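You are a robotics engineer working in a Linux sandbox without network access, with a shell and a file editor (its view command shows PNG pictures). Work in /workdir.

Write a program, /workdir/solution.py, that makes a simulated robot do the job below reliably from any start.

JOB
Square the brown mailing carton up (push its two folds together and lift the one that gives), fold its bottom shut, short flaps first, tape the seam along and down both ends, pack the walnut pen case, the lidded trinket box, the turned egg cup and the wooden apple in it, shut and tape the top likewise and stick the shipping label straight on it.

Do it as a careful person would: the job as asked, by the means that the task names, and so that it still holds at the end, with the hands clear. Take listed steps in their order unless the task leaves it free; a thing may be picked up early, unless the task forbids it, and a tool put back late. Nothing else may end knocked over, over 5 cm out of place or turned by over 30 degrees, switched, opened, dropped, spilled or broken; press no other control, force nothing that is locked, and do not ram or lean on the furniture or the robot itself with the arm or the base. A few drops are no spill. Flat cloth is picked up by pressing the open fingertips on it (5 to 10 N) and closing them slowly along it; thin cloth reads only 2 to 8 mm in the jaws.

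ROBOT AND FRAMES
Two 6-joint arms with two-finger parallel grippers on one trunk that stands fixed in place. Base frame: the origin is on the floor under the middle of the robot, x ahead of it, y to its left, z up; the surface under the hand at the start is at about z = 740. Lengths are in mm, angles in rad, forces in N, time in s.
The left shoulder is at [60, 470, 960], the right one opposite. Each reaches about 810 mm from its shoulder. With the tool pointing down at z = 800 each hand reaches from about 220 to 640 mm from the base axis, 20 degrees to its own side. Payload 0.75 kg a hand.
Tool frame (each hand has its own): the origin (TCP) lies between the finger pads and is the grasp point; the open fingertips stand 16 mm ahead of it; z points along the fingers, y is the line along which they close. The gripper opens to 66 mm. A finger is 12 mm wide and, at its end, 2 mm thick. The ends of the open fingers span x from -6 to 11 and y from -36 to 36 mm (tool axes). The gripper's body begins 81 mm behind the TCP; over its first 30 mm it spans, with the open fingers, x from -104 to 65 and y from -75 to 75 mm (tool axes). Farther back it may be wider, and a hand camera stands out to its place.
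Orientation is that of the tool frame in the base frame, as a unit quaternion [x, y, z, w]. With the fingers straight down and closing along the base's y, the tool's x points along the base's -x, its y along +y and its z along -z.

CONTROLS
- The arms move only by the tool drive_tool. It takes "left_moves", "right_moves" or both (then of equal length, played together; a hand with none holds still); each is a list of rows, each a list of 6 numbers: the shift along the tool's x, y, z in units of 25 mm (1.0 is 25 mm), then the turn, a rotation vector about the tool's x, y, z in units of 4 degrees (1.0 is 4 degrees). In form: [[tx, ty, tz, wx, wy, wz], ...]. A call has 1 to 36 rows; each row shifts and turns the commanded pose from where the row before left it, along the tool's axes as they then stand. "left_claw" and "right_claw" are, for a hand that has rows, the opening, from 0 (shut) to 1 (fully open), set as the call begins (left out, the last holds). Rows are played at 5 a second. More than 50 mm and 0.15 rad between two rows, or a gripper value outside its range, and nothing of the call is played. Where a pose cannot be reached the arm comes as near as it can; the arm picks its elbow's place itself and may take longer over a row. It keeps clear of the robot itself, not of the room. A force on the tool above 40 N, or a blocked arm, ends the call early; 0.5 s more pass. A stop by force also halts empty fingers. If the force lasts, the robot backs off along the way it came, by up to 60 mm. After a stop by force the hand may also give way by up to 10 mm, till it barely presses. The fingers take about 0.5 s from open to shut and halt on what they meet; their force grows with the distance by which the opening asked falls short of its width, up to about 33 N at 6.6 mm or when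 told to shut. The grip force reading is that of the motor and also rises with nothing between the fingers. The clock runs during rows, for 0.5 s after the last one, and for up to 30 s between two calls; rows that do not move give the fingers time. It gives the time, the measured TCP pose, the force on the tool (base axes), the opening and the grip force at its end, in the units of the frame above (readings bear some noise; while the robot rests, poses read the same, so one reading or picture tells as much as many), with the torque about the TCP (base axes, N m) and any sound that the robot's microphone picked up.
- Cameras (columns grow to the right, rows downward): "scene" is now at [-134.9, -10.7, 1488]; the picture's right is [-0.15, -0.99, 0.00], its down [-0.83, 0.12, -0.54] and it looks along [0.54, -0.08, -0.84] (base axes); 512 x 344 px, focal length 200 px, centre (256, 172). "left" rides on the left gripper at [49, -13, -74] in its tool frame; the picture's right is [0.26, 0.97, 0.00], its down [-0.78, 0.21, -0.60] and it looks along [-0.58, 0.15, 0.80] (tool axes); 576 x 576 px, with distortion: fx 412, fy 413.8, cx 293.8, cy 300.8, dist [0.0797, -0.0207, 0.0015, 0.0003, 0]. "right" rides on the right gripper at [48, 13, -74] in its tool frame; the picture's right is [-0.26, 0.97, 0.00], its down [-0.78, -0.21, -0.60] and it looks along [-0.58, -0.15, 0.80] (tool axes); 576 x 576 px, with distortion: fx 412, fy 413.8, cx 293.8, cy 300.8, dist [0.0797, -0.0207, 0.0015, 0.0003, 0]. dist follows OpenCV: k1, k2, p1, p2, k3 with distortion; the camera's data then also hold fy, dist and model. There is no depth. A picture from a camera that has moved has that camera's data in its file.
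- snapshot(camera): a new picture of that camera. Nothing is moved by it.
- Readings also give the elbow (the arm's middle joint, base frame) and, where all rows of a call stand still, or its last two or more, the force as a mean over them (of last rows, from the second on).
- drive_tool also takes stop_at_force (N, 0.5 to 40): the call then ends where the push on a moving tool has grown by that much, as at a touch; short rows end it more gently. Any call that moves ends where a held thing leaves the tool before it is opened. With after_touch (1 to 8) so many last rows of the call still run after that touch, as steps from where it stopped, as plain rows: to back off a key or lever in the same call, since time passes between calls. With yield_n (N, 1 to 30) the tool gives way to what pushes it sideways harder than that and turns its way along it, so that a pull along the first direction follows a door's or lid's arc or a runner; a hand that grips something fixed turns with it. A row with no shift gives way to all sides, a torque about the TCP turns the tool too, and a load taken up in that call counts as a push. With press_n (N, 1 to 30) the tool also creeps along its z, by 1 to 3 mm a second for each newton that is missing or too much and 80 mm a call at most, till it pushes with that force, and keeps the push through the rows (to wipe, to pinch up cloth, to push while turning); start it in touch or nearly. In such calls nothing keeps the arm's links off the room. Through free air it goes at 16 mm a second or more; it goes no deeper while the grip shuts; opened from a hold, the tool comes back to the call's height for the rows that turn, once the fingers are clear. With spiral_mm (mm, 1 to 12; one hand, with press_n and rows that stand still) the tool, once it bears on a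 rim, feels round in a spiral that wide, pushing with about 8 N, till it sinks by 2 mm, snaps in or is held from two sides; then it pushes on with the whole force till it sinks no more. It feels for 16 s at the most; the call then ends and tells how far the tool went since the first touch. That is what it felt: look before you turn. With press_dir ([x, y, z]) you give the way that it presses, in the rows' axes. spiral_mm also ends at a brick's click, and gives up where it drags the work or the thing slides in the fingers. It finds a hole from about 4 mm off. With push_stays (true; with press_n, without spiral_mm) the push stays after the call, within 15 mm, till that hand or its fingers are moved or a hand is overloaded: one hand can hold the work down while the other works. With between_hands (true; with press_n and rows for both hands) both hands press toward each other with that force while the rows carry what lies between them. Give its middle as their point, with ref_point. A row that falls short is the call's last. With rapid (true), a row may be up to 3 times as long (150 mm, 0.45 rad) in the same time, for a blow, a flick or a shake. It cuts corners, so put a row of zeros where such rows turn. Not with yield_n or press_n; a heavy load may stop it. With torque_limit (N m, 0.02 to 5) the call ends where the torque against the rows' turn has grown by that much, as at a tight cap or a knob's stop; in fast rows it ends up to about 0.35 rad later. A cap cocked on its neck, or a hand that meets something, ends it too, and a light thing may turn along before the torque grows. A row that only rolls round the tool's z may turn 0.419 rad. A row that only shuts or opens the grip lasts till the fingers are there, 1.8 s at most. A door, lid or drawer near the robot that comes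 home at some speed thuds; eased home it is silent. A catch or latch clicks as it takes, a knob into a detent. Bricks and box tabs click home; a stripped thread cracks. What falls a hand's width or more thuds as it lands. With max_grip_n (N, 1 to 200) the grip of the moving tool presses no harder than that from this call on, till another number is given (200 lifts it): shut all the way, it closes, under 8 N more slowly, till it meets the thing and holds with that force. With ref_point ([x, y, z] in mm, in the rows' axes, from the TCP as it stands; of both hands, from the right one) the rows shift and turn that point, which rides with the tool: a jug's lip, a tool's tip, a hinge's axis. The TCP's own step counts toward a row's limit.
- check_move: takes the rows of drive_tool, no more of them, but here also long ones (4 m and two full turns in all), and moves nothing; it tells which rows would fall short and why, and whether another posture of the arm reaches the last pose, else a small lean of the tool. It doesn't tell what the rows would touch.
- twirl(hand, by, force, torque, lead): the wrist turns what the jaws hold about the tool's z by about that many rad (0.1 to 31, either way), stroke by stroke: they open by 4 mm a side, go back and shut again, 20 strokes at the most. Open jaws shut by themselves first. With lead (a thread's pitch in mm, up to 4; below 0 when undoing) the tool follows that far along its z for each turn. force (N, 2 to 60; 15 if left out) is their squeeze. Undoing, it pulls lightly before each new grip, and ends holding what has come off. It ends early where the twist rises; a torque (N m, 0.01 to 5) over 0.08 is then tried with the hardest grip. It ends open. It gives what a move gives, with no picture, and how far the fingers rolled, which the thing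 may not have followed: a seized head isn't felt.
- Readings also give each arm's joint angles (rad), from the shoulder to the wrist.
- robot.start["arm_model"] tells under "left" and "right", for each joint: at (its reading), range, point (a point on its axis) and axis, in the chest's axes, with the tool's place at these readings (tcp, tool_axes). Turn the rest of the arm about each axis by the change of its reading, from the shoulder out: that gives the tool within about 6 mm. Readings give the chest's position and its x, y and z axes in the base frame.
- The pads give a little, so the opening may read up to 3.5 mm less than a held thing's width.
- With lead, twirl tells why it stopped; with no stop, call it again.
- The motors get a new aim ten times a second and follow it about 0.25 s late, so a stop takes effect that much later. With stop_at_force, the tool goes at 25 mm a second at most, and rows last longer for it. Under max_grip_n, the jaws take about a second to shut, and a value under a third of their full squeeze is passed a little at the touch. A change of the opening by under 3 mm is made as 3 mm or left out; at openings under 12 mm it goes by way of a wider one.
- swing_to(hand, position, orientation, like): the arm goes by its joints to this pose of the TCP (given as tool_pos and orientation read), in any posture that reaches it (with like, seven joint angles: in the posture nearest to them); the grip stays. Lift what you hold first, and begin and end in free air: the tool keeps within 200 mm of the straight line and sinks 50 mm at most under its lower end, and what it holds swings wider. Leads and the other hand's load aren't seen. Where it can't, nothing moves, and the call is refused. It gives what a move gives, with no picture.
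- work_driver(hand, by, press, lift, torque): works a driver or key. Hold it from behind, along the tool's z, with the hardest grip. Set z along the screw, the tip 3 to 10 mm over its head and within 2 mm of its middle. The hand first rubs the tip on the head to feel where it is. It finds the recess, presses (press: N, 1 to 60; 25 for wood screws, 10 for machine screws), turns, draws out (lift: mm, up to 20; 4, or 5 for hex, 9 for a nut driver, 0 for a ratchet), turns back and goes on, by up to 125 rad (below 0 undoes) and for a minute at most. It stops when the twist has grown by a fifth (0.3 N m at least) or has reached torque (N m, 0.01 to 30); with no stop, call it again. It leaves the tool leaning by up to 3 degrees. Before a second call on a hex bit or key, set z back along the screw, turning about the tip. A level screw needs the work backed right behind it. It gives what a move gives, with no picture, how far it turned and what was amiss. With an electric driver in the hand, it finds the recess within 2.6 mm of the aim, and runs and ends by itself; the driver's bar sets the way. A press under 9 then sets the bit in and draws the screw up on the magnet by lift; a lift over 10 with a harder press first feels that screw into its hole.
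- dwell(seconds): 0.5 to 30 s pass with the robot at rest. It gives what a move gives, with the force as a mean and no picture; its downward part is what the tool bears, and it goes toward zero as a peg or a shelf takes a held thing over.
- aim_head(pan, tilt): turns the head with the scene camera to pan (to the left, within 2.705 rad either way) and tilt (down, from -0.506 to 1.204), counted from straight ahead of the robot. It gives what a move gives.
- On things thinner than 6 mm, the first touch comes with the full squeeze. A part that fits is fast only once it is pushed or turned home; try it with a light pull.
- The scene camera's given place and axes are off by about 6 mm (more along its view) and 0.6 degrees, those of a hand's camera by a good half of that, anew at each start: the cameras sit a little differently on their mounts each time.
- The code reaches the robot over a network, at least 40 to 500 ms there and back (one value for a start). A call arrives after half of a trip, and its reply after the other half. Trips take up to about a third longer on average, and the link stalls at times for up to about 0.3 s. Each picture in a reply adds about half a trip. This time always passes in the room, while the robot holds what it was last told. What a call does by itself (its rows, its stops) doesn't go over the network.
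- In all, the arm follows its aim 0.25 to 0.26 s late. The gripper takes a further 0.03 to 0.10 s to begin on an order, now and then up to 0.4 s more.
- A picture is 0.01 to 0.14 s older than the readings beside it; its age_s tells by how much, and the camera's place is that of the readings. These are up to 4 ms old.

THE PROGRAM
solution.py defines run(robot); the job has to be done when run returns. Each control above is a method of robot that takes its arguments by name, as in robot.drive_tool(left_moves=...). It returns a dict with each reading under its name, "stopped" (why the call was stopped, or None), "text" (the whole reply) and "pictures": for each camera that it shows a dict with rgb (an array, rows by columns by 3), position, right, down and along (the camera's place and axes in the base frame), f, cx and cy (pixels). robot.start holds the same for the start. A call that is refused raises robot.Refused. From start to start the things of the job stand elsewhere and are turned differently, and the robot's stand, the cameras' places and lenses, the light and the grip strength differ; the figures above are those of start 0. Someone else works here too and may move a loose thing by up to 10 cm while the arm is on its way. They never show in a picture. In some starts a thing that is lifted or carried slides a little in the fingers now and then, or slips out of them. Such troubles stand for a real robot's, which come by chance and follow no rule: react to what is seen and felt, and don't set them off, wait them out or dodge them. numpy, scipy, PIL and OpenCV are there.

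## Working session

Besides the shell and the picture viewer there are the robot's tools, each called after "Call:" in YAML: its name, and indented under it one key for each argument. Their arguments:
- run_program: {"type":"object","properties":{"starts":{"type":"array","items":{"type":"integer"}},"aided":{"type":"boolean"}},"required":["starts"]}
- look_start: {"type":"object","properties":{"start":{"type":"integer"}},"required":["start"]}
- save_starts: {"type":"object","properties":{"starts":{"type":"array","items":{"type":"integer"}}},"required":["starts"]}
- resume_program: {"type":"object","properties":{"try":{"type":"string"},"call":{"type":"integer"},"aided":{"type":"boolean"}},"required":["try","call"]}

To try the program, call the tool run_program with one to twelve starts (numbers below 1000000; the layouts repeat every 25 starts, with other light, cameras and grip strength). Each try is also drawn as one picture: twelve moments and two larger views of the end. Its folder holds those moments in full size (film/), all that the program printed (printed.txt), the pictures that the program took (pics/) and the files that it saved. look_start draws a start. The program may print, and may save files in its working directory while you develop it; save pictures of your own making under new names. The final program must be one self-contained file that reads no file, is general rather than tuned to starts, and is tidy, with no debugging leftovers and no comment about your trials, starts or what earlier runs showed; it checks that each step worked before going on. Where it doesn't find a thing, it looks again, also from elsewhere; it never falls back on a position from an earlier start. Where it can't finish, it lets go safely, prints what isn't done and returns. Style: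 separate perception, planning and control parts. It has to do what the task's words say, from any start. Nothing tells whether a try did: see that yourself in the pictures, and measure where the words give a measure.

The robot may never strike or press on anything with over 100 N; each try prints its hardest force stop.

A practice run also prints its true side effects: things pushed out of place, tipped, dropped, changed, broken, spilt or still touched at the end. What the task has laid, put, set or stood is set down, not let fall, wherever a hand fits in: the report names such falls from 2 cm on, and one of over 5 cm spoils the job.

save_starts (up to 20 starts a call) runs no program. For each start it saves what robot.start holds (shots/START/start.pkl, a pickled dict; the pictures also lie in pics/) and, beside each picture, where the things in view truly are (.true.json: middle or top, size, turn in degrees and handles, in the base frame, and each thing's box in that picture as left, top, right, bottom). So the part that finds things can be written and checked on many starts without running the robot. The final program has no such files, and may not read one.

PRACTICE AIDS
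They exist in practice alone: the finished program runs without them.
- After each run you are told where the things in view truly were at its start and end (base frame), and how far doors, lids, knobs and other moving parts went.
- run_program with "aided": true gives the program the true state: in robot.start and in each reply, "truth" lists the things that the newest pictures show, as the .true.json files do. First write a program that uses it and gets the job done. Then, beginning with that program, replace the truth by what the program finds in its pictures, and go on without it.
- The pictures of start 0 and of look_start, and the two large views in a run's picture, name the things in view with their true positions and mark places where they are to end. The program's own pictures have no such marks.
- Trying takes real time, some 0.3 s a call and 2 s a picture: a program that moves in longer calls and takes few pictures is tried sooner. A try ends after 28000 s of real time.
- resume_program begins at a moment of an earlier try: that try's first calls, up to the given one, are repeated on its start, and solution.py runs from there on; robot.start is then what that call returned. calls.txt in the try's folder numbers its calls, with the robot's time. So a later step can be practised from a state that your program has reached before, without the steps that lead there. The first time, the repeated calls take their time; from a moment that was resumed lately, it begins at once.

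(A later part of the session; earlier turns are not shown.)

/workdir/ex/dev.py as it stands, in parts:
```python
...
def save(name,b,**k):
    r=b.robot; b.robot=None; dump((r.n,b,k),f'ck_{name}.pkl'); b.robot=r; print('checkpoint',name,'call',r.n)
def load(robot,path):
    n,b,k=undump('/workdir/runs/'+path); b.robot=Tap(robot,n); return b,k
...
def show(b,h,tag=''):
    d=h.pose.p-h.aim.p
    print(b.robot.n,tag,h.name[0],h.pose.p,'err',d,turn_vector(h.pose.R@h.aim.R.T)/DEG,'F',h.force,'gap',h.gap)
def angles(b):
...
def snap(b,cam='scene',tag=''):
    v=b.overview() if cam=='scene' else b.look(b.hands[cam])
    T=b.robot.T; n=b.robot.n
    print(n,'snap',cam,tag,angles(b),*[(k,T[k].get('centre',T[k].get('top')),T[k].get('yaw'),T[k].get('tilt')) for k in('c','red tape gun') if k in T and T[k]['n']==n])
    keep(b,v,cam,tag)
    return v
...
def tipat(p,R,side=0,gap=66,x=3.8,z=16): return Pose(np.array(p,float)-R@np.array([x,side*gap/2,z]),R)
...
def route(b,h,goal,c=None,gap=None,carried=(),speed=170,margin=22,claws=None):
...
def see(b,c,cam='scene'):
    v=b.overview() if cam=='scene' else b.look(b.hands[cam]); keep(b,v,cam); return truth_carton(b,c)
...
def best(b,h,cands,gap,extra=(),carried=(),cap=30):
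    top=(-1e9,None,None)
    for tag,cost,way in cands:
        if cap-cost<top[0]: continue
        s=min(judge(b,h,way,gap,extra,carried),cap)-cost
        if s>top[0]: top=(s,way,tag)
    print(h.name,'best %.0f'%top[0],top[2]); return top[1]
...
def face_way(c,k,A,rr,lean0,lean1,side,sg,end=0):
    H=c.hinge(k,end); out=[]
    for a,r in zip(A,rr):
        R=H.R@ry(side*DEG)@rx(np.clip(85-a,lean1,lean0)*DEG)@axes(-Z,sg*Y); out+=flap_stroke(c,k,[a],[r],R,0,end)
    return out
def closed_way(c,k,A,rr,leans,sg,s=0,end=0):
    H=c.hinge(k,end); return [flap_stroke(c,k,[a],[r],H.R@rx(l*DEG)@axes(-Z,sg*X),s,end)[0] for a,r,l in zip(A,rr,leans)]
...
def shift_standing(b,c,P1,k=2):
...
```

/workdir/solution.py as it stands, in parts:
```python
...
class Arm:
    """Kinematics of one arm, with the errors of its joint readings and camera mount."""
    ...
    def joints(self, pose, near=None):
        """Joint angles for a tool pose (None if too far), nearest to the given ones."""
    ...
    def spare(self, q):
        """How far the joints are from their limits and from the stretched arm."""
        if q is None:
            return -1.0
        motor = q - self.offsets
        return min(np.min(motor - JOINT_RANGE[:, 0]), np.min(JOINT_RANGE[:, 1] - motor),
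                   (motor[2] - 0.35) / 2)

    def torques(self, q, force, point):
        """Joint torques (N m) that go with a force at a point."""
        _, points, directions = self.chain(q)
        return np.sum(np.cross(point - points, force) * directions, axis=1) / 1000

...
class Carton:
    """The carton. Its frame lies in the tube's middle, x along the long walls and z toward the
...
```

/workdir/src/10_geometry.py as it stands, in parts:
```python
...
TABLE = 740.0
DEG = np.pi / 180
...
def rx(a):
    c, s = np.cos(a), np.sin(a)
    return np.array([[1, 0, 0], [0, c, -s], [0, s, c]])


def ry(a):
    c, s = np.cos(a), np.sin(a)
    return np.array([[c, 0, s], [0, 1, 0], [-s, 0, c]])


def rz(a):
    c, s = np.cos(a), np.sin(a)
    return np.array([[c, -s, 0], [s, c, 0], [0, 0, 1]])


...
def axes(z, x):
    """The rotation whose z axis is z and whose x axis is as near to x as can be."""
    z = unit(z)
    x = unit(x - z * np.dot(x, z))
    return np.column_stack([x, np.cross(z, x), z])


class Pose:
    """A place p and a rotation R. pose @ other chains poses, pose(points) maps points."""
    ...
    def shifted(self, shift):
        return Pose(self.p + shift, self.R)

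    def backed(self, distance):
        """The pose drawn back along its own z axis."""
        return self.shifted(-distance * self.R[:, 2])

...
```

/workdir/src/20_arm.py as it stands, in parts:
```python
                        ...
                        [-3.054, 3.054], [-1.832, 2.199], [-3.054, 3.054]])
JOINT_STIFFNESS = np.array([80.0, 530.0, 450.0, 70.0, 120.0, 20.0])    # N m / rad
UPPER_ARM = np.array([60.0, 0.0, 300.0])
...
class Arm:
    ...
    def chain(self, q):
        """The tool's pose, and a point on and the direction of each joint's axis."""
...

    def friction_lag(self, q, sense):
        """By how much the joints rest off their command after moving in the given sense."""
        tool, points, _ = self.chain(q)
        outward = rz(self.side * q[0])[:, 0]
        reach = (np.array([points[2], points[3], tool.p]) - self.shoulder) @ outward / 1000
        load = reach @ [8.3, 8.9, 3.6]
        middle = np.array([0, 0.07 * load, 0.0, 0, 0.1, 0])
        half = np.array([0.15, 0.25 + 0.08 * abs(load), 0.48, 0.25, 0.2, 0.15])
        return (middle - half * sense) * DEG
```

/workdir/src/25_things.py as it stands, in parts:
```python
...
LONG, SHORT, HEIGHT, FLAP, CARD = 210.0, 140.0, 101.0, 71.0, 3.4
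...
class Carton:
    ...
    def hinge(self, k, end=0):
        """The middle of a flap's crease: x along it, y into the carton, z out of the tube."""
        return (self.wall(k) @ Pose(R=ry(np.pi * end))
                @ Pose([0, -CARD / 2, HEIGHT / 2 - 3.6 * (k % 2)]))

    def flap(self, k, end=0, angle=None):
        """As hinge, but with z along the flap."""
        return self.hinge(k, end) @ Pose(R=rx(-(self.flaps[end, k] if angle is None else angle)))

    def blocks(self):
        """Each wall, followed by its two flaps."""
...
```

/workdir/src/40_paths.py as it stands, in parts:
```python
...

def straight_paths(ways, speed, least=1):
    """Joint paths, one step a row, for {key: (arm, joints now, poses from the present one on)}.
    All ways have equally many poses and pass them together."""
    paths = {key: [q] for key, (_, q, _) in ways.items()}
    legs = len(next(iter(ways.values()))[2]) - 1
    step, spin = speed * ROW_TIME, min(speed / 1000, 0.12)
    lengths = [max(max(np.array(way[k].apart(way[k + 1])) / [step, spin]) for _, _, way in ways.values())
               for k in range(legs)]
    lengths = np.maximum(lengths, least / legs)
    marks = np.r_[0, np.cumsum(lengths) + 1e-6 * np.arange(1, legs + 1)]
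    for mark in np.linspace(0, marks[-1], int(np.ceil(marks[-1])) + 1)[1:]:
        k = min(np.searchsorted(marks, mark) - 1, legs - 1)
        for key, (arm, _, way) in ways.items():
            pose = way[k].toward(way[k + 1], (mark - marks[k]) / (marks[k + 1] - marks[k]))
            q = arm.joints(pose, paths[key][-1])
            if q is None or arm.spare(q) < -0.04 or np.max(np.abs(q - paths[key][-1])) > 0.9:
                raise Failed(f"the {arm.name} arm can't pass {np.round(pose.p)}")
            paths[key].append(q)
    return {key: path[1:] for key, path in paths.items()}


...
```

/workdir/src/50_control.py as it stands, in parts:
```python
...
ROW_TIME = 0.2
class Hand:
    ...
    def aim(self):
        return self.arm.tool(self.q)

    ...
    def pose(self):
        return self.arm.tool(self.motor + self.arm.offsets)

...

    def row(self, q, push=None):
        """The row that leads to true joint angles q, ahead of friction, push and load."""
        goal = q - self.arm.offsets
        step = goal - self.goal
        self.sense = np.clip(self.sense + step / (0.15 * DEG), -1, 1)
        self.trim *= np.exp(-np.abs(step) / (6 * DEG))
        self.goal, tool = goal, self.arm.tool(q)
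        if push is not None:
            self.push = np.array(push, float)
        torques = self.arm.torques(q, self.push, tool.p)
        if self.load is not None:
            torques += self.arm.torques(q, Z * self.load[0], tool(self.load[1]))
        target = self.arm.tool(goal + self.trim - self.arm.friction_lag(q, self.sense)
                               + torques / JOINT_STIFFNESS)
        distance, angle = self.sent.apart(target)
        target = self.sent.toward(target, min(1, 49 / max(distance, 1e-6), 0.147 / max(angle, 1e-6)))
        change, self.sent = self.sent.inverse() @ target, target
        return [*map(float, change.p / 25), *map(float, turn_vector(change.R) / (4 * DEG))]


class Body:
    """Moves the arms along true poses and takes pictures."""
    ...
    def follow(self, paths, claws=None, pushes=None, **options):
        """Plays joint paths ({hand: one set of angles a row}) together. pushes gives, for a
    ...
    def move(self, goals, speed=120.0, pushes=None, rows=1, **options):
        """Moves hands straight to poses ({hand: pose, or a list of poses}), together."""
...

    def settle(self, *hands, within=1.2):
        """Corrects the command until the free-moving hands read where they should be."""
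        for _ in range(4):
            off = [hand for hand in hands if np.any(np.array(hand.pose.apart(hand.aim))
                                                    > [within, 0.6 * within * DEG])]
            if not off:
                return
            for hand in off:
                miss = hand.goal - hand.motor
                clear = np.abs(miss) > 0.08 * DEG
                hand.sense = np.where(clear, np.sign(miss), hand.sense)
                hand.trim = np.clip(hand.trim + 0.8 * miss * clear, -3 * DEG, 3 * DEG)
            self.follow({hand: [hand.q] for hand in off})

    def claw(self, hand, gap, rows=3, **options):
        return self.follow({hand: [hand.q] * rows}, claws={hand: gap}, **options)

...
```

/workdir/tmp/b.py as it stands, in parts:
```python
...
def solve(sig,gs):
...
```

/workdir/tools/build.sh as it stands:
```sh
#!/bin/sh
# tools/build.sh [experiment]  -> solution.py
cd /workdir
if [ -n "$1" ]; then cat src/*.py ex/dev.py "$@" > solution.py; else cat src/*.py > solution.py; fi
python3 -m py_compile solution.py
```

```bash
cd /workdir && cat >> ex/dev.py <<'E'

def open_way(c,k,A,rr,leans,sg,s=0,gap=66,side=0):
    """outer finger's tip on the flap, closing along the stroke"""
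    H=c.hinge(k); out=[]
    for a,r,l in zip(A,rr,leans):
        R=H.R@ry(side*DEG)@rx(l*DEG)@axes(-Z,sg*X); F=c.flap(k,0,a*DEG); n=-F.R[:,1]
        out.append(tipat(F([s,-CARD/2,r])+n*(4.6*abs(n@R[:,0])),R,sg,gap+2))
    return out
def pinch_way(c,k,A,beta,sg,e=1):
    z=-(e*X*np.sin(beta*DEG)+Z*np.cos(beta*DEG)); G=Pose([0,0,0],axes(z,sg*np.cross(Y,z)))
    G=tipat(np.array([e*102.5,0,71])+z*26-Z*14*(beta/90)**2,G.R)
    return [c.flap(k,0,a*DEG)@G for a in A]
E
cat > ex/e18.py <<'E'
def run(robot):
    b,k=load(robot,'036_start4/ck_stand.pkl'); c=k['c']; L,R=b.left,b.right
    c=shift_standing(b,c,Pose([365,-80,TABLE+121.5],rz(-45*DEG))); save('work',b,c=c)
    A=[-25,-10,10,30,50,70,90]; longs=[p for i,p in enumerate(c.blocks()) if i in (1,7)]; S=22
    WL=best(b,L,((sg,0,closed_way(c,3,A,[52,50,48,47,46,44,42],[80,80,75,58,46,42,42],sg,S)) for sg in (1,-1)),0,longs)
    WR=best(b,R,((sg,0,open_way(c,1,A,[58,58,58,59,60,62,63],[80,80,72,55,36,16,0],sg,-S)) for sg in (1,-1)),66,longs)
    route(b,R,WR[0],c,gap=66); route(b,L,WL[0],c,gap=0)
    for i,j in ((0,4),(4,7)):
        b.move({L:WL[i:j],R:WR[i:j]},80,rows=6,pushes={L:-3*Z*(j==7),R:-2*Z*(j==7)}); show(b,L); show(b,R); c2=see(b,c)
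        if abs(c2.lean/DEG-90)>8: return
    wedge=lambda z: tipat(c2.pose([0,-S,47+z]),WR[-1].R)
    b.move({R:[wedge(0),wedge(-13)]},25,pushes={R:-2*Z}); show(b,R); see(b,c)
    b.move({L:[L.aim.backed(25),L.aim.backed(100)]},pushes={L:0*Z}); c=see(b,c); save('wedge',b,c=c)
    W=best(b,L,(((be,sg),(90-be)*.05,[pinch_way(c,2,[0],be,sg)[0].backed(45)]+pinch_way(c,2,range(0,70,8),be,sg)) for be in (90,70) for sg in (1,-1)),24)
    route(b,L,W[0],c,gap=24); b.move({L:W[1]},60); b.settle(L); b.claw(L,0); show(b,L)
    b.move({L:W[2:6]},60); show(b,L); see(b,c); b.move({L:W[6:-1]},60); show(b,L); c=see(b,c); snap(b,'right')
    b.move({R:R.aim.shifted(110*Z)},pushes={R:0*Z}); c=see(b,c); save('pinched',b,c=c,W=W)
    A=[-25,-10,5,20,40,55,70,82,92]; rr=[55]*5+[54,53,52,52]
    WR=best(b,R,((sg,0,face_way(c,0,A,rr,80,10,0,sg)) for sg in (1,-1)),50)
    route(b,R,WR[0],c,gap=50)
    for i,j in ((0,5),(5,9)):
        b.move({R:WR[i:j]},80,rows=4,pushes={R:-5*Z*(j==9)}); show(b,R); c=see(b,c)
    save('oneshut',b,c=c,W=W)
E
tools/build.sh ex/e18.py && python3 tools/mock.py
```

```text
right best -1000 1Traceback (most recent call last):
  File "/workdir/tools/mock.py", line 54, in <module>
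    m=Mock(); run(m); print('mock ok, time',m.t)
              ~~~^^^
  File "<string>", line 1171, in run
  File "<string>", line 1156, in shift_standing
  File "<string>", line 891, in move
  File "<string>", line 621, in straight_paths
Failed: the right arm can't pass [416. -29. 985.]
```

```bash
cd /workdir && sed -i 's/rz(-45\*DEG))); save/rz(-45*DEG)),0); save/' ex/e18.py && tools/build.sh ex/e18.py && python3 tools/mock.py
```

```text
right best 30 1
checkpoint work call 105
left best 14 -1
right best 10 -1
checkpoint wedge call 115
left best 30 (90, 1)
checkpoint pinched call 129
right best -1000 1
checkpoint oneshut call 134
mock ok, time 64.50000000000001
```

```bash
cd /workdir && cat > tmp/t1.py <<'E'
exec(open('/workdir/solution.py').read())
a=Arm('right'); c=Carton(Pose([365,-80,TABLE+121.5],rz(-45*DEG)))
A=[-25,-10,5,20,40,55,70,82,92]; rr=[55]*5+[54,53,52,52]
for l0,sg in ((80,1),(55,1),(55,-1)):
    print(l0,sg); q=None
    for P in face_way(c,0,A,rr,l0,10,0,sg)[::2]:
        q=a.joints(P,q); print(P.p,np.round(q,2).tolist(),round(a.spare(q),2))
E
python3 tmp/t1.py
```

```text
80 1
[ 283.5 -161.5  959. ] [1.11, -0.02, 2.69, -2.75, 0.96, -0.18] 0.31
[ 304.6 -140.4  966. ] [1.06, 0.02, 2.59, -2.78, 0.89, -0.18] 0.27
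[ 328.3 -116.7  964.1] [0.98, -0.04, 2.16, -0.53, 0.28, -2.49] 0.56
[ 343.5 -101.5  946.6] [0.93, 0.24, 1.66, -0.05, 0.98, -2.98] 0.08
[346.5 -98.5 927.9] [0.92, 0.32, 1.59, -0.03, 1.06, -2.99] 0.06
55 1
[ 283.4 -161.6  965.5] [1.06, -0.25, 2.48, -1.73, 0.23, -1.24] 0.62
[ 304.1 -140.9  973.2] [1.03, -0.17, 2.38, -1.62, 0.2, -1.38] 0.73
[ 328.3 -116.7  964.1] [0.98, -0.04, 2.16, -0.53, 0.28, -2.49] 0.56
[ 343.5 -101.5  946.6] [0.93, 0.24, 1.66, -0.05, 0.98, -2.98] 0.08
[346.5 -98.5 927.9] [0.92, 0.32, 1.59, -0.03, 1.06, -2.99] 0.06
55 -1
[ 286.5 -158.5  971.7] [1.06, -0.25, 2.46, -1.62, 0.22, 1.78] 0.65
[ 307.1 -137.9  979.4] [1.02, -0.17, 2.35, -1.5, 0.2, 1.64] 0.75
[ 332.1 -112.9  969.5] [0.98, -0.03, 2.13, -0.48, 0.3, 0.6] 0.89
[348.7 -96.3 948.5] [0.93, 0.26, 1.62, -0.04, 1.0, 0.16] 0.64
[351.8 -93.2 929.3] [0.92, 0.35, 1.55, -0.03, 1.07, 0.15] 0.6
```

```bash
cd /workdir && sed -i 's/A=\[-25,-10,5,20,40,55,70,82,92\]; rr=\[55\]\*5/A=[-14,-5,5,20,40,55,70,82,92]; rr=[55]*5/; s/face_way(c,0,A,rr,80,10,0,sg)/face_way(c,0,A,rr,36,10,0,sg)/' ex/e18.py && tools/build.sh ex/e18.py && python3 tools/mock.py
```

```text
right best 30 1
checkpoint work call 105
left best 14 -1
right best 10 -1
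checkpoint wedge call 115
left best 30 (90, 1)
checkpoint pinched call 129
right best 30 -1
checkpoint oneshut call 134
mock ok, time 58.70000000000002
```

Call:
resume_program:
  try: "036_start4"
  call: 88
  aided: true

```text
start 4: the program ran to its end; ended at 252 s after 39 calls; force stops 0; side effects: order carton back bottom is still touched; order carton front bottom is still touched; picture: runs/040_start4/film.png
truly, at the start (base frame, mm): brown mailing carton middle [405.0, -150.0, 742.0], turned -90.0 degrees; walnut pen case middle [667.0, -227.0, 753.0], turned -71.0 degrees; brown mailing carton inside top [360.0, -150.0, 813.0], turned -90.0 degrees; lidded trinket box middle [514.0, 12.0, 761.0], turned -66.0 degrees; turned egg cup middle [420.0, 12.0, 761.0], turned 89.0 degrees; wooden apple middle [360.0, 170.0, 760.0], turned -154.0 degrees; shipping label middle [598.0, 80.0, 815.0], turned -90.0 degrees; brown mailing carton front bottom flap middle [319.0, -150.0, 742.0], turned to 0.0 degrees (shut 90.0, open 0.0); brown mailing carton back bottom flap middle [319.0, -290.0, 751.0], turned to 0.0 degrees (shut 90.0, open 0.0); brown mailing carton back wall middle [405.0, -290.0, 751.0], turned to 178.0 degrees (shut 90.0, open 0.0); brown mailing carton left bottom flap middle [323.0, -115.0, 748.0], turned to 0.0 degrees (shut 90.0, open 0.0); brown mailing carton left wall middle [405.0, -115.0, 748.0], turned to 2.0 degrees (shut 90.0, open 0.0); brown mailing carton front top flap middle [491.0, -150.0, 742.0], turned to 0.0 degrees (shut 90.0, open 0.0); brown mailing carton back top flap middle [491.0, -290.0, 751.0], turned to 0.0 degrees (shut 90.0, open 0.0); brown mailing carton left top flap middle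 [487.0, -115.0, 748.0], turned to 0.0 degrees (shut 90.0, open 0.0); red tape gun middle [434.0, -526.0, 769.0], turned 10.0 degrees
truly, at the end (base frame, mm): brown mailing carton middle [357.0, -104.0, 861.0], turned -40.0 degrees; brown mailing carton inside top [402.0, -49.0, 907.0], turned -40.0 degrees; shipping label middle [598.0, 80.0, 815.0], turned -90.0 degrees; brown mailing carton front bottom flap middle [361.0, -99.0, 947.0], turned to 11.8 degrees (shut 90.0, open 0.0); brown mailing carton left bottom flap middle [349.0, -6.0, 911.0], turned to 85.7 degrees (shut 90.0, open 0.0); brown mailing carton left wall middle [323.0, 18.0, 862.0], turned to 87.8 degrees (shut 90.0, open 0.0); brown mailing carton back bottom flap middle [433.0, -20.0, 933.0], turned to 55.1 degrees (shut 90.0, open 0.0); brown mailing carton right bottom flap middle [460.0, -96.0, 910.0], turned to 88.6 degrees (shut 90.0, open 0.0); brown mailing carton back wall middle [452.0, 3.0, 863.0], turned to 92.2 degrees (shut 90.0, open 0.0); brown mailing carton front top flap middle [355.0, -105.0, 775.0], turned to -3.9 degrees (shut 90.0, open 0.0); brown mailing carton left top flap middle [324.0, 18.0, 780.0], turned to 1.3 degrees (shut 90.0, open 0.0); brown mailing carton back top flap middle [452.0, 3.0, 776.0], turned to 1.4 degrees (shut 90.0, open 0.0); label feeder middle [631.0, 80.0, 777.0], turned -90.0 degrees
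truly, parts that move: brown mailing carton front bottom flap turns from 90 (shut) to 0 (open) degrees: 0 at the start, 0 to 11.8 on the way, 11.8 at the end; brown mailing carton back bottom flap turns from 90 (shut) to 0 (open) degrees: 0 at the start, 0 to 55.1 on the way, 55.1 at the end; brown mailing carton back wall turns from 90 (shut) to 0 (open) degrees: 178 at the start, 89.9 to 178 on the way, 92.2 at the end; brown mailing carton left bottom flap turns from 90 (shut) to 0 (open) degrees: 0 at the start, 0 to 85.7 on the way, 85.7 at the end; brown mailing carton left wall turns from 90 (shut) to 0 (open) degrees: 2 at the start, 2 to 90.1 on the way, 87.8 at the end; brown mailing carton front top flap turns from 90 (shut) to 0 (open) degrees: 0 at the start, -3.9 to 1.3 on the way, -3.9 at the end; brown mailing carton back top flap turns from 90 (shut) to 0 (open) degrees: 0 at the start, 0 to 1.7 on the way, 1.4 at the end; brown mailing carton left top flap turns from 90 (shut) to 0 (open) degrees: 0 at the start, 0 to 1.3 on the way, 1.3 at the end
4 861.3] x [ 70.7 -70.8  -0.1] z [  0.   -0.1 100. ] lean 89.9 [[1, 2, 1, 0], [0, 0, 1, 1]] miss 0.7 11
checkpoint work call 101
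left best 13 -1
right best 10 -1
104  l [273.6 -31.8 964. ] err [-6.1 -2.7  5.7] [-0.4 -0.3 -0.6] F [-4.4  5.6  1.8] gap 0.0
104  r [ 414.9 -154.8  997.7] err [  9.2 -10.3   0.6] [-0.2 -0.5 -1.7] F [ 6.3 -1.5 -0.3] gap 66.1
105 carton [368.2 -83.4 861.4] x [ 71.3 -70.1   0. ] z [ -0.1  -0.  100. ] lean 89.0 [[1, 20, 1, 23], [0, 0, 1, 1]] miss 0.7 11
106  l [293.7 -47.7 928.8] err [-2.  -2.3  5.6] [-0.3 -0.4 -0.3] F [ 0.2 -1.5  5.5] gap 0.0
106  r [ 367.  -104.5  927.5] err [ 5.5 -4.4  1.6] [-0.3 -0.5 -0.4] F [ 0.6 -1.3  4.9] gap 66.1
107 carton [365.8 -79.4 861.3] x [ 70.2 -71.2   0.1] z [  0.1   0.2 100. ] lean 88.4 [[1, 88, 1, 82], [0, 0, 1, 1]] miss 0.9 10
108  r [358.8 -97.1 911.7] err [ 5.9 -5.   0.4] [-0.3 -0.9 -0.2] F [ 1.5 -0.5  6.3] gap 66.1
109 carton [365.5 -78.8 861.3] x [ 70.1 -71.3   0.1] z [ -0.2  -0.  100. ] lean 88.4 [[1, 102, 1, 84], [0, 0, 2, 1]] miss 0.8 11
111 carton [364.8 -77.7 861.3] x [ 69.9 -71.5   0.1] z [ -0.1   0.1 100. ] lean 88.7 [[0, 103, 1, 82], [0, 0, 2, 1]] miss 0.7 11
checkpoint wedge call 111
left best 30 (90, 1)
115  l [353.7  37.9 965.2] err [1.2 0.3 0.4] [0.3 0.  0.1] F [-2.3  5.2  2. ] gap 2.3
116  l [335.5  20.7 958.9] err [3.2 2.8 2.2] [-1.4  1.5  0.6] F [-1.8  5.1  3. ] gap 2.7
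117 carton [364.7 -77.8 861.3] x [ 69.9 -71.5   0.1] z [ -0.1   0.  100. ] lean 88.6 [[1, 103, 28, 82], [0, 0, 2, 1]] miss 0.9 11
118  l [325.3   7.8 947.8] err [4.4 1.  6.4] [-2.8  2.2  0.7] F [0.2 2.7 3.1] gap 2.7
119 carton [365.4 -77.7 861.7] x [ 70.7 -70.7  -0. ] z [ -0.4  -0.4 100. ] lean 87.2 [[1, 103, 49, 84], [0, 0, 2, 1]] miss 0.7 11
120 snap right  bbf=50 btf=2 bw=93 fbf=1 ftf=-0 lbf=84 ltf=1 lw=87 rbf=103 rtf=-0 rw=87 ('c', [305.0, -127.0, 861.0], -46.0, 90)
122 carton [364.3 -78.8 862.7] x [ 70.7 -70.7   0.3] z [ -1.3  -0.9 100. ] lean 87.2 [[1, 89, 51, 85], [0, 0, 2, 1]] miss 0.8 12
checkpoint pinched call 122
right best 30 -1
124  r [ 323.  -110.   969.2] err [-5.8 -1.  -2.4] [-0.8  0.1  1. ] F [-5.9 -5.7  0.2] gap 50.2
125 carton [389.2 -64.1 862. ] x [ 74.5 -66.7   0. ] z [ -0.5  -0.6 100. ] lean 87.7 [[10, 88, 52, 85], [0, 0, 2, 1]] miss 0.7 12
126  r [339.  -92.3 928.9] err [-8.8 -2.1 -1.2] [-1.   0.4  2.7] F [ -7.7 -10.5  11.1] gap 49.8
127 carton [410.8 -48.2 862. ] x [ 77.6 -63.   -0. ] z [ -0.5  -0.7 100. ] lean 87.8 [[12, 89, 55, 86], [-4, 0, 1, 1]] miss 0.6 12
checkpoint oneshut call 127
```

```bash
cd /workdir && tail -n 4 runs/040_start4/calls.txt | cut -c1-400; cat runs/038_start4/printed.txt | cut -c1-260 | tail -n 16; grep -h "read-sent" runs/037_start4/printed.txt | cut -c1-220
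```

```text
124 249.1 s drive_tool
125 249.4 s snapshot
126 251.7 s drive_tool
127 252.0 s snapshot
123 left joints allow a turn about the tool's z of: [3.84, -2.094]
124 left joints allow a turn about the tool's z of: [3.84, -2.094]
124 right joints allow a turn about the tool's z of: [2.443, -3.491]
124 5 l err [2.2 2.2 1.7] F [-2.   5.1  0.7] read-sent deg [-0.48, -0.57, 0.77, 0.14, 0.36, 0.05] tq [-0.57, -0.44, 0.71, -0.4, 0.68, -0.04] sense [ 1.  1. -1.  1. -1.  1.]
124  r err [ 1.4 -1.9 -0.2] F [-2.6 -4.3  0.2] read-sent deg [-0.39, -0.3, 0.73, 0.26, 0.44, -0.54] tq [-0.28, -0.22, 1.06, -0.3, 0.17, -0.03] sense [ 1.  1. -1.  1. -1.  1.]
125 carton [364.2 -73.4 861.6] x [-96.5  26.3   0.2] z [  0.2  -0.1 100. ] lean 88.1 [[4, 83, 4, 73], [1, 0, 1, 1]] miss 0.6 10
126 left joints allow a turn about the tool's z of: [4.189, -1.92]
126 right joints allow a turn about the tool's z of: [2.269, -3.665]
126 15 l err [10.4  8.9  3.3] F [ 2.2  3.1 -1.5] read-sent deg [-1.6, 0.98, 0.73, 0.35, 0.5, -0.12] tq [-1.88, 0.8, 0.51, -0.35, -0.29, -0.04] sense [ 1. -1. -1. -1. -1.  1.]
126  r err [ 2.7 -3.4  0.9] F [-1.2 -4.6 -1.7] read-sent deg [-0.81, 0.73, 0.66, 0.31, 0.5, -0.55] tq [-0.81, 0.62, 1.51, -0.32, -0.38, -0.01] sense [ 1. -1. -1. -1. -1.  1.]
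127 carton [370.1 -72.1 861.2] x [-96.5  26.3  -0. ] z [ -0.   0. 100.] lean 89.4 [[8, 82, 10, 73], [1, 0, 1, 1]] miss 0.7 10
128 left joints allow a turn about the tool's z of: [4.363, -1.571]
128 right joints allow a turn about the tool's z of: [1.92, -4.014]
128 25 l err [27.4 20.8  4.3] F [2.  8.5 0.3] read-sent deg [-3.57, 0.91, 0.48, -0.12, 0.43, -0.28] tq [-3.57, -0.15, 0.74, -0.69, 0.12, -0.05] sense [ 1. -1. -1. -1. -1.  1.]
128  r err [ 7.  -8.4  0.9] F [ -2.8 -10.5  -0.6] read-sent deg [-1.65, 0.55, 1.0, 1.01, 0.42, -1.7] tq [-1.99, 0.08, 2.47, -0.54, -0.43, -0.01] sense [ 1. -1. -1. -1. -1.  1.]
129 carton [371.3 -66.1 861.2] x [-96.2  27.4   0. ] z [  0.   -0.1 100. ] lean 89.6 [[9, 82, 11, 73], [3, 0, 1, 1]] miss 0.6 10
91  l err [3.8 2.7 2.2] F [-0.2  2.3 -2.4] read-sent deg [-0.58, 0.91, 0.64, 0.46, 0.08, -0.11] tq [-0.5, 1.27, 1.31, -0.32, -0.3, 0.03] sense [ 1. -1. -1. -1. -1.  1.]
91  r err [ 2.1 -3.3  2.3] F [ 0.9 -3.7 -1.6] read-sent deg [-0.81, 0.66, 0.64, 0.47, 0.49, -0.3] tq [-1.31, 0.54, 0.25, -0.12, -0.39, 0.02] sense [ 1. -1. -1. -1. -1.  1.]
93  l err [7.1 2.2 6.8] F [-1.1  4.1  3.1] read-sent deg [-0.81, -0.88, 0.37, 0.3, -0.52, 0.28] tq [-0.67, -1.85, -0.32, -0.01, 0.22, 0.02] sense [ 1.  1. -1. -1.  1.  1.]
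93  r err [ 4.2 -3.1  4. ] F [-0.6 -3.2  4.7] read-sent deg [-0.76, -0.98, 0.71, 0.57, -0.35, -0.26] tq [-0.75, -1.74, -0.83, 0.12, 0.24, 0.03] sense [ 1.  1. -1. -1. -1.  1.]
95  l err [ 3.6 -2.5 10.5] F [-2.4  2.6  4.3] read-sent deg [-0.34, -0.85, -0.34, 0.35, -0.21, 0.28] tq [0.47, -2.58, -0.89, 0.3, 0.28, 0.02] sense [ 1.  1. -1. -1.  1.  1.]
95  r err [1.4 2.3 5.1] F [-1.1 -0.9  4.6] read-sent deg [-0.1, -0.87, 0.4, 0.65, -0.58, -0.12] tq [-0.02, -1.81, -0.94, 0.28, 0.17, 0.08] sense [ 1.  1. -1. -1.  1.  1.]
98  r err [-2.2  4.4  2.2] F [1.5 3.1 3.4] read-sent deg [0.86, -0.11, -0.29, 0.13, -0.3, 0.67] tq [0.49, -1.5, -1.9, 0.32, -0.55, 0.01] sense [-1.   0.2  1.  -1.  -1.  -1. ]
105  l err [-1.6 -5.6 10.3] F [ 4.  -9.4  4.4] read-sent deg [0.53, 1.7, -2.48, 0.32, 1.09, -0.0] tq [0.56, -3.08, -3.23, 0.22, -2.02, 0.04] sense [-1. -1.  1. -1. -1. -1.]
```

```bash
cd /workdir && python3 - <<'E'
import re
s=open('src/20_arm.py').read()
s=s.replace("[80.0, 530.0, 450.0, 70.0, 120.0, 20.0]","[60.0, 530.0, 450.0, 70.0, 120.0, 20.0]")
s=s.replace('''    def friction_lag(''','''    def compliance(self, q):
        """How far (mm) the TCP gives way to a force (N), as a matrix."""
        tool, points, directions = self.chain(q)
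        J = np.cross(directions, tool.p - points)
        return J.T @ (J / JOINT_STIFFNESS[:, None]) / 1000

    def friction_lag(''')
open('src/20_arm.py','w').write(s)
s=open('src/50_control.py').read()
s=s.replace('''    def row(self, q, push=None):''','''    def lean_in(self, sideways, upright):
        """Adds the push that makes up for the tool's lag, up to the given forces."""
        push = self.push + 0.8 * np.linalg.solve(self.arm.compliance(self.q), self.aim.p - self.pose.p)
        push[:2] *= min(1, sideways / (np.linalg.norm(push[:2]) + 1e-9))
        self.push = np.clip(push, -np.array([sideways, sideways, upright]), [sideways, sideways, upright])

    def row(self, q, push=None):''')
s=s.replace('''    def settle(self,''','''    def trace(self, goals, step=9.0, most=(12, 12), extra=1):
        """As move, but step by step, pushing as hard as it takes to stay on the way, within
        most (sideways and upright, N). extra more steps are spent at the end."""
        ways = {hand: (hand.arm, hand.q, [hand.aim] + (way if isinstance(way, list) else [way]))
                for hand, way in goals.items()}
        paths = straight_paths(ways, step / (2 * ROW_TIME), spin=0.06)
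        count = len(next(iter(paths.values())))
        for k in range(0, count + 2 * extra, 2):
            for hand in goals:
                hand.lean_in(*most)
            stopped = self.follow({hand: path[k:k + 2] or path[-1:] for hand, path in paths.items()})
            if stopped:
                return stopped
        return None

    def settle(self,''')
open('src/50_control.py','w').write(s)
s=open('src/40_paths.py').read()
s=s.replace("def straight_paths(ways, speed, least=1):","def straight_paths(ways, speed, least=1, spin=None):").replace("step, spin = speed * ROW_TIME, min(speed / 1000, 0.12)","step, spin = speed * ROW_TIME, spin or min(speed / 1000, 0.12)")
open('src/40_paths.py','w').write(s)
s=open('ex/dev.py').read()
s=s.replace("'F',h.force,'gap',h.gap)","'F',h.force,'push',h.push,'gap',h.gap)")
s+='''
LOG=[]; _take=Body.take
def take(s,reply):
    _take(s,reply)
    for h in s.hands.values():
        if h.sent is not None:
            q=h.arm.joints(h.sent,h.motor)
            if q is not None: LOG.append(np.r_[getattr(s.robot,'n',0),h.arm.side,q,h.motor,h.force,reply[h.name+'_ft_torque'],h.sense,h.push])
    np.save('log.npy',np.array(LOG))
Body.take=take
'''
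open('ex/dev.py','w').write(s)
E
cat > ex/e19.py <<'E'
def run(robot):
    b,k=load(robot,'040_start4/ck_work.pkl'); c=k['c']; L,R=b.left,b.right
    A=[-25,-10,10,30,50,70,92]; longs=[p for i,p in enumerate(c.blocks()) if i in (1,7)]; S=22
    WL=best(b,L,((sg,0,closed_way(c,3,A,[52,50,48,47,46,44,42],[80,80,75,58,46,42,42],sg,S)) for sg in (1,-1)),0,longs)
    WR=best(b,R,((sg,0,open_way(c,1,A,[58,58,58,59,60,62,63],[80,80,72,55,36,16,0],sg,-S)) for sg in (1,-1)),66,longs)
    route(b,R,WR[0],c,gap=66); route(b,L,WL[0],c,gap=0)
    b.trace({L:WL,R:WR}); show(b,L); show(b,R); c=see(b,c)
    if abs(c.lean/DEG-90)>8: return
    wedge=lambda z: tipat(c.pose([0,-S,47+z]),WR[-1].R)
    b.trace({R:[wedge(0),wedge(-13)]},5); show(b,R); see(b,c)
    b.move({L:[L.aim.backed(25),L.aim.backed(100)]},pushes={L:0*Z}); c=see(b,c); save('wedge',b,c=c)
    W=best(b,L,(((be,sg),(90-be)*.05,[pinch_way(c,2,[0],be,sg)[0].backed(45)]+pinch_way(c,2,range(0,70,8),be,sg)) for be in (90,70) for sg in (1,-1)),24)
    route(b,L,W[0],c,gap=24); b.move({L:W[1]},60); b.settle(L); b.claw(L,0)
    b.trace({L:W[2:]},most=(6,8)); show(b,L); c=see(b,c)
    b.move({R:R.aim.shifted(110*Z)},pushes={R:0*Z}); c=see(b,c); save('pinched',b,c=c,W=W)
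    A=[-14,-5,5,20,40,55,70,82,92]; rr=[55]*5+[54,53,52,52]
    WR=best(b,R,((sg,0,face_way(c,0,A,rr,36,10,0,sg)) for sg in (1,-1)),50)
    route(b,R,WR[0],c,gap=50)
    for i,j in ((0,4),(4,9)):
        b.trace({R:WR[i:j],L:[L.aim]*(j-i)},7); show(b,L); show(b,R); c=see(b,c)
    save('oneshut',b,c=c,W=W)
E
tools/build.sh ex/e19.py && python3 tools/mock.py
```

```text
left best 13 -1
right best 8 -1
checkpoint wedge call 134
left best 30 (90, 1)
checkpoint pinched call 155
right best 30 -1
checkpoint oneshut call 177
mock ok, time 76.10000000000005
```

Call:
resume_program:
  try: "040_start4"
  call: 101
  aided: true

```text
start 4: the program ran to its end; ended at 301 s after 74 calls; force stops 0; side effects: order carton back bottom is still touched; order carton front bottom is still touched; picture: runs/041_start4/film.png
truly, at the start (base frame, mm): brown mailing carton middle [405.0, -150.0, 742.0], turned -90.0 degrees; walnut pen case middle [667.0, -227.0, 753.0], turned -71.0 degrees; brown mailing carton inside top [360.0, -150.0, 813.0], turned -90.0 degrees; lidded trinket box middle [514.0, 12.0, 761.0], turned -66.0 degrees; turned egg cup middle [420.0, 12.0, 761.0], turned 89.0 degrees; wooden apple middle [360.0, 170.0, 760.0], turned -154.0 degrees; shipping label middle [598.0, 80.0, 815.0], turned -90.0 degrees; brown mailing carton front bottom flap middle [319.0, -150.0, 742.0], turned to 0.0 degrees (shut 90.0, open 0.0); brown mailing carton back bottom flap middle [319.0, -290.0, 751.0], turned to 0.0 degrees (shut 90.0, open 0.0); brown mailing carton back wall middle [405.0, -290.0, 751.0], turned to 178.0 degrees (shut 90.0, open 0.0); brown mailing carton left bottom flap middle [323.0, -115.0, 748.0], turned to 0.0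 degrees (shut 90.0, open 0.0); brown mailing carton left wall middle [405.0, -115.0, 748.0], turned to 2.0 degrees (shut 90.0, open 0.0); brown mailing carton front top flap middle [491.0, -150.0, 742.0], turned to 0.0 degrees (shut 90.0, open 0.0); brown mailing carton back top flap middle [491.0, -290.0, 751.0], turned to 0.0 degrees (shut 90.0, open 0.0); brown mailing carton left top flap middle [487.0, -115.0, 748.0], turned to 0.0 degrees (shut 90.0, open 0.0); red tape gun middle [434.0, -526.0, 769.0], turned 10.0 degrees
truly, at the end (base frame, mm): brown mailing carton middle [304.0, -133.0, 861.0], turned -46.0 degrees; brown mailing carton inside top [355.0, -83.0, 906.0], turned -46.0 degrees; lidded trinket box middle [517.0, 31.0, 761.0], turned -61.0 degrees; shipping label middle [598.0, 80.0, 815.0], turned -90.0 degrees; brown mailing carton front bottom flap middle [329.0, -108.0, 912.0], turned to 90.3 degrees (shut 90.0, open 0.0); brown mailing carton left bottom flap middle [306.0, -32.0, 908.0], turned to 90.0 degrees (shut 90.0, open 0.0); brown mailing carton back bottom flap middle [384.0, -54.0, 929.0], turned to 61.5 degrees (shut 90.0, open 0.0); brown mailing carton left wall middle [281.0, -6.0, 861.0], turned to 89.9 degrees (shut 90.0, open 0.0); brown mailing carton right bottom flap middle [405.0, -133.0, 908.0], turned to 90.0 degrees (shut 90.0, open 0.0); brown mailing carton back wall middle [407.0, -32.0, 862.0], turned to 90.1 degrees (shut 90.0, open 0.0); brown mailing carton front top flap middle [308.0, -129.0, 775.0], turned to 7.7 degrees (shut 90.0, open 0.0); brown mailing carton left top flap middle [282.0, -6.0, 779.0], turned to 1.3 degrees (shut 90.0, open 0.0); label feeder middle [631.0, 80.0, 777.0], turned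 -90.0 degrees
truly, parts that move: brown mailing carton front bottom flap turns from 90 (shut) to 0 (open) degrees: 0 at the start, 0 to 90.3 on the way, 90.3 at the end; brown mailing carton back bottom flap turns from 90 (shut) to 0 (open) degrees: 0 at the start, 0 to 63.8 on the way, 61.5 at the end; brown mailing carton back wall turns from 90 (shut) to 0 (open) degrees: 178 at the start, 89.9 to 178 on the way, 90.1 at the end; brown mailing carton left bottom flap turns from 90 (shut) to 0 (open) degrees: 0 at the start, 0 to 98.7 on the way, 90 at the end; brown mailing carton left wall turns from 90 (shut) to 0 (open) degrees: 2 at the start, 2 to 90.1 on the way, 89.9 at the end; brown mailing carton front top flap turns from 90 (shut) to 0 (open) degrees: 0 at the start, -0.5 to 8.7 on the way, 7.7 at the end; brown mailing carton back top flap turns from 90 (shut) to 0 (open) degrees: 0 at the start, 0 to 5.1 on the way, 0.6 at the end; brown mailing carton left top flap turns from 90 (shut) to 0 (open) degrees: 0 at the start, 0 to 1.3 on the way, 1.3 at the end
left best 13 -1
right best 8 -1
124  l [297.3 -44.1 919.9] err [ 1.5  1.3 -1.9] [ 0.2 -0.1  0.1] F [-1.2  0.   3.7] push [ 4.2 -7.9 -9.4] gap 0.0
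124  r [359.1 -97.3 922.7] err [-2.3  2.7 -1. ] [-0.2 -0.5  0.7] F [-0.7  0.1  2.6] push [-0.6 -0.7 -1. ] gap 65.7
125 carton [363.7 -78.8 861.2] x [ 69.5 -71.9  -0.1] z [ -0.   -0.1 100. ] lean 87.9 [[1, 93, 1, 93], [0, 0, 2, 1]] miss 0.9 10
132  r [349.  -89.1 911.9] err [-1.6  2.4  0.8] [ 0.1 -0.9  0.2] F [ 1.4 -0.2  6.3] push [-1.6  1.9 -3.5] gap 65.4
133 carton [361.8 -77.  861.4] x [ 69.1 -72.3   0. ] z [ -0.   0. 100.] lean 88.0 [[1, 99, 1, 97], [0, 0, 2, 1]] miss 0.7 11
135 carton [361.6 -76.9 861.4] x [ 69.3 -72.1   0.2] z [ -0.2   0.  100. ] lean 88.0 [[1, 99, 1, 97], [0, 0, 1, 1]] miss 0.7 11
checkpoint wedge call 135
left best 30 (90, 1)
150  l [316.6   4.6 935.5] err [0.3 0.  0.5] [-0.3  0.7  0.2] F [2.3 4.5 3.8] push [-4.8  2.2 -6. ] gap 2.3
151 carton [360.  -78.  861.3] x [ 69.8 -71.6   0.1] z [ -0.2  -0.1 100. ] lean 87.7 [[1, 99, 63, 98], [2, 0, 1, 1]] miss 0.8 11
153 carton [349.7 -84.2 861.5] x [ 68.3 -73.1  -0.1] z [ -0.2  -0.3 100. ] lean 87.9 [[2, 89, 63, 87], [3, 0, 0, 1]] miss 0.8 11
checkpoint pinched call 153
right best 30 -1
161  l [321.4   7.3 935.7] err [5.2 2.7 0.6] [-0.5  0.8  1.3] F [0.9 2.2 3.6] push [-6.5 10.1 -3. ] gap 2.3
161  r [ 301.5 -124.5  981.4] err [-0.1  1.3  1.3] [ 0.4 -0.6  0.5] F [-2.9 -1.7  0.3] push [ 5.1  6.1 -3.2] gap 50.2
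162 carton [366.6 -74.8 861.5] x [ 71.  -70.4   0.1] z [ -0.1  -0.  100. ] lean 87.9 [[4, 89, 62, 87], [0, 0, 2, 1]] miss 0.7 11
174  l [316.1   3.4 936.5] err [-0.2 -1.2  1.4] [-1.   0.7  0.5] F [ 0.6  1.2 -0.3] push [-6.5 10.1  1.5] gap 2.3
174  r [334.8 -94.5 930.7] err [0.5 0.8 1.5] [ 0.5 -0.3  0.1] F [-1.4  3.5 13.1] push [  2.2  -0.5 -12. ] gap 50.2
175 carton [362.2 -80.6 861.3] x [ 70.8 -70.6   0.1] z [ -0.5  -0.4 100. ] lean 89.9 [[90, 89, 62, 90], [8, 0, 1, 1]] miss 0.7 9
checkpoint oneshut call 175
```

```bash
cd /workdir
ls runs | tail -3; cat > tmp/k.py <<'E'
exec(open('/workdir/solution.py').read())
import glob
D=np.concatenate([np.load(f) for f in glob.glob('/workdir/runs/04*/log.npy')])
for side,name in ((-1,'left'),(1,'right')):
    a=Arm(name); d=D[D[:,1]==side]; d=d[np.r_[True,np.abs(np.diff(d[:,2:8],axis=0)).max(1)>1e-6]]
    dev=d[:,8:14]-d[:,2:8]; tq=np.array([a.torques(r[8:14],r[14:17],a.tool(r[8:14]).p)+a.chain(r[8:14])[2]@r[17:20] for r in d])
    print(name,len(d))
    for j in range(6):
        A=np.c_[tq[:,j],np.ones(len(d)),d[:,20+j]]; x,res,_,_=np.linalg.lstsq(A,dev[:,j],rcond=None)
        print(j,'K %.0f'%(1/x[0]),'off %.2f sense %.2f'%(x[1]/DEG,x[2]/DEG),'res %.2f'%(np.std(A@x-dev[:,j])/DEG),'sd dev %.2f tq %.2f'%(np.std(dev[:,j])/DEG,np.std(tq[:,j])))
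    if side==-1:
        for r,dv,t in list(zip(d,dev,tq))[8:24:2]: print(int(r[0]),np.round(r[8:14],2).tolist(),np.round(dv/DEG,2).tolist(),np.round(t,2).tolist())
E
python3 tmp/k.py
```

```text
039_start4
040_start4
041_start4
left 57
0 K 76 off 0.03 sense -0.13 res 0.33 sd dev 1.14 tq 1.33
1 K 388 off 0.00 sense -0.55 res 0.18 sd dev 0.47 tq 1.09
2 K 207 off -0.19 sense -0.16 res 0.26 sd dev 0.40 tq 0.88
3 K 50 off 0.09 sense -0.17 res 0.30 sd dev 0.57 tq 0.45
4 K -207 off 0.09 sense -0.20 res 0.25 sd dev 0.38 tq 0.51
5 K 9 off -0.13 sense 0.03 res 0.34 sd dev 0.56 tq 0.07
110 [1.35, 0.28, 1.95, -1.81, 0.49, 0.47] [0.98, 0.67, 0.36, 0.34, 0.59, -0.69] [1.13, 0.21, 1.08, 0.11, -0.25, -0.05]
112 [1.32, 0.29, 1.83, -1.31, 0.43, -0.03] [0.68, -0.99, -0.13, -0.06, 0.61, -0.58] [-0.13, -3.32, -1.04, -0.27, 0.39, -0.06]
114 [1.29, 0.32, 1.73, -0.92, 0.46, -0.42] [0.86, -1.04, -0.03, -0.85, 0.14, 0.43] [0.39, -3.11, -1.14, -0.23, -0.02, -0.06]
116 [1.28, 0.36, 1.66, -0.71, 0.51, -0.62] [0.86, -0.73, -0.46, 0.12, 0.35, -0.31] [0.67, -2.19, -0.67, -0.01, -0.1, -0.0]
118 [1.27, 0.39, 1.62, -0.64, 0.54, -0.7] [0.84, -0.6, -0.55, -0.35, 0.36, -0.06] [0.71, -2.4, -0.52, -0.04, 0.04, -0.05]
120 [1.26, 0.4, 1.62, -0.64, 0.54, -0.7] [0.8, -0.78, -1.02, -0.29, 0.47, 0.2] [1.4, -2.86, -2.37, -0.11, -0.84, 0.01]
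122 [1.26, 0.42, 1.63, -0.66, 0.52, -0.67] [0.61, -0.91, -0.71, -0.01, 0.69, 0.21] [0.96, -2.1, -1.19, -0.01, -0.25, 0.02]
124 [1.26, 0.42, 1.64, -0.67, 0.5, -0.67] [0.26, -0.75, -0.46, -0.11, 0.44, -0.08] [0.61, -2.08, -1.33, -0.11, -0.36, 0.0]
right 50
0 K 83 off 0.13 sense -0.11 res 0.25 sd dev 0.97 tq 1.23
1 K 395 off 0.38 sense -0.81 res 0.25 sd dev 0.91 tq 1.47
2 K 501 off 0.27 sense -0.52 res 0.25 sd dev 0.67 tq 1.42
3 K 66 off -0.38 sense -0.25 res 0.27 sd dev 0.35 tq 0.33
4 K 23388 off -0.24 sense -0.31 res 0.22 sd dev 0.33 tq 0.70
5 K 11 off 0.14 sense -0.21 res 0.28 sd dev 0.38 tq 0.04
```

```bash
cd /workdir && sed -i 's/\[60.0, 530.0, 450.0, 70.0, 120.0, 20.0\]/[70.0, 450.0, 400.0, 60.0, 120.0, 14.0]/' src/20_arm.py && cat ex/e8.py ex/e9.py; python3 - <<'E'
import json,glob
d=json.load(open(glob.glob('/workdir/shots/4/pics/*scene.true.json')[0]))
for v in d.values():
    if isinstance(v,list):
        for t in v:
            if 'carton' not in t['name'] or t['name']=='brown mailing carton': print(t)
E
ls runs/021*/v runs/020*/v runs/019*/v 2>/dev/null | head -40
```

```text
def run(robot):
    b,k=load(robot,'012_start4/ck_cal.pkl'); c=k['c']; L,R=b.left,b.right
    G=on_table(446.2,-523.2,10.7*DEG); W=c@on_table(405,-150,-90*DEG).inverse()
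    grip=tipat([-38,-17,9],axes(-Z,-X),x=3.8)     # tool in gun frame, camera looks toward the nose
    def gun():
        b.overview(); t=b.robot.T['red tape gun']; print(b.robot.n,'gun centre in tool',R.pose.inverse()(W(t['centre'])),'nominal',grip.inverse()([0,0,29]),t['yaw'],t['tilt'],R.gap,R.force,b.reply['right_finger_force'])
    P=G@grip
    goto(b,R,P.backed(130)); b.claw(R,50); b.move({R:P.backed(40)}); b.settle(R); b.move({R:P},40); b.settle(R); show(b,R)
    b.claw(R,0,5); gun(); snap(b,'right')
    R.load=(4.0,grip.inverse()([25,0,29]))
    b.move({R:P.backed(40)},40); gun(); b.robot.dwell(seconds=10); gun()
    T=lambda p,e: gun_at(p,-X,e)@grip
    b.move({R:[P.backed(70).turned(30*DEG*G.R[:,0],P.backed(70).p),T([580,-400,880],0)]},70); gun()
    b.move({R:[T([480,-300,850],30)]},100); gun()
    b.move({R:[T([480,-300,800],30)]},100); gun(); snap(b,'right')
    view(b,L,[560,30,930],[480,-300,800],tilt=5)
    save('gun',b,c=c,grip=grip)
def run(robot):
    b,k=load(robot,'022_start4/ck_laid.pkl'); c=k['c']; L,R=b.left,b.right
    W=c@on_table(405,-150,-90*DEG).inverse(); grip=k['grip']; g=grip.inverse()
    def gun(tag=''):
        keep(b,b.look(L),'left'); t=b.robot.T['red tape gun']; print(b.robot.n,tag,'c',R.pose.inverse()(W(t['centre'])),R.gap,R.force,np.array(b.reply['right_ft_torque'])*10,'roller',(R.pose@g)(ROLLER),t['yaw'],t['tilt'],[n for n in b.robot.T if 'tape' in n and 'gun' not in n])
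    T=lambda p,e: gun_at(p,-X,e)@grip
    b.move({R:T([400,-250,800],50)},40); b.move({L:L.aim.shifted([0,110,60])}); view(b,L,[420,70,930],[380,-120,750],tilt=-8)
    b.move({R:T([412,-113,780],50)},80);  b.move({R:T([412,-113,750],50)},20)
    b.move({R:T([412,-113,750],50)},20,rows=5,pushes={R:-4*Z}); b.robot.dwell(seconds=1); gun('hard')
    b.move({R:T([370,-113,750],50)},20); gun('hard')
    b.move({R:T([370,-113,790],50)},40,pushes={R:0*Z}); gun('up')
    b.move({R:T([560,-150,790],50)},80); b.move({R:T([560,-150,740],50)},20); b.move({R:T([520,-150,745],50)},20);  b.move({R:T([490,-150,750],50)},20); gun('table')
    b.move({R:T([490,-150,810],50)},40); gun('up')
{'name': 'brown mailing carton', 'centre': [405.0, -150.0, 742.0], 'size': [210.0, 101.0, 4.0], 'yaw': -90.0, 'tilt': 0, 'foot_top_z': [740.0, 743.0]}
{'name': 'walnut pen case', 'centre': [667.0, -227.0, 753.0], 'size': [144.0, 40.0, 26.0], 'yaw': -71.0, 'tilt': 0, 'foot_top_z': [740.0, 766.0], 'box': [234, 174, 259, 187]}
{'name': 'lidded trinket box', 'centre': [514.0, 12.0, 761.0], 'size': [52.0, 52.0, 43.0], 'yaw': -66.0, 'tilt': 0, 'foot_top_z': [740.0, 783.0], 'box': [202, 203, 213, 215]}
{'name': 'turned egg cup', 'centre': [420.0, 12.0, 761.0], 'size': [44.0, 44.0, 42.0], 'yaw': 89.0, 'tilt': 0, 'foot_top_z': [740.0, 782.0], 'box': [204, 217, 215, 231]}
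{'name': 'wooden apple', 'centre': [360.0, 170.0, 760.0], 'size': [54.0, 54.0, 41.0], 'yaw': -154.0, 'tilt': 0, 'foot_top_z': [740.0, 781.0], 'box': [166, 239, 180, 253]}
{'name': 'shipping label', 'centre': [598.0, 80.0, 815.0], 'size': [60.0, 100.0, 0.0], 'yaw': -90.0, 'tilt': 0, 'foot_top_z': [814.0, 816.0], 'box': [183, 189, 197, 201]}
{'name': 'red tape gun', 'centre': [434.0, -526.0, 769.0], 'size': [307.0, 125.0, 58.0], 'yaw': 10.0, 'tilt': 0, 'foot_top_z': [740.0, 798.0], 'handles': [[345.0, -559.0, 769.0]], 'box': [298, 170, 342, 217]}
runs/019_start4/v:
063_scene.pkl
063_scene.png
066_scene.pkl
066_scene.png
068_scene.pkl
068_scene.png
070_scene.pkl
070_scene.png
072_scene.pkl
072_scene.png
074_scene.pkl
074_scene.png

runs/020_start4/v:
052_right.pkl
052_right.png
054_right.pkl
054_right.png
058_right.pkl
058_right.png
060_left.pkl
060_left.png

runs/021_start4/v:
049_right.pkl
049_right.png
060_right.pkl
060_right.png
062_left.pkl
062_left.png
```

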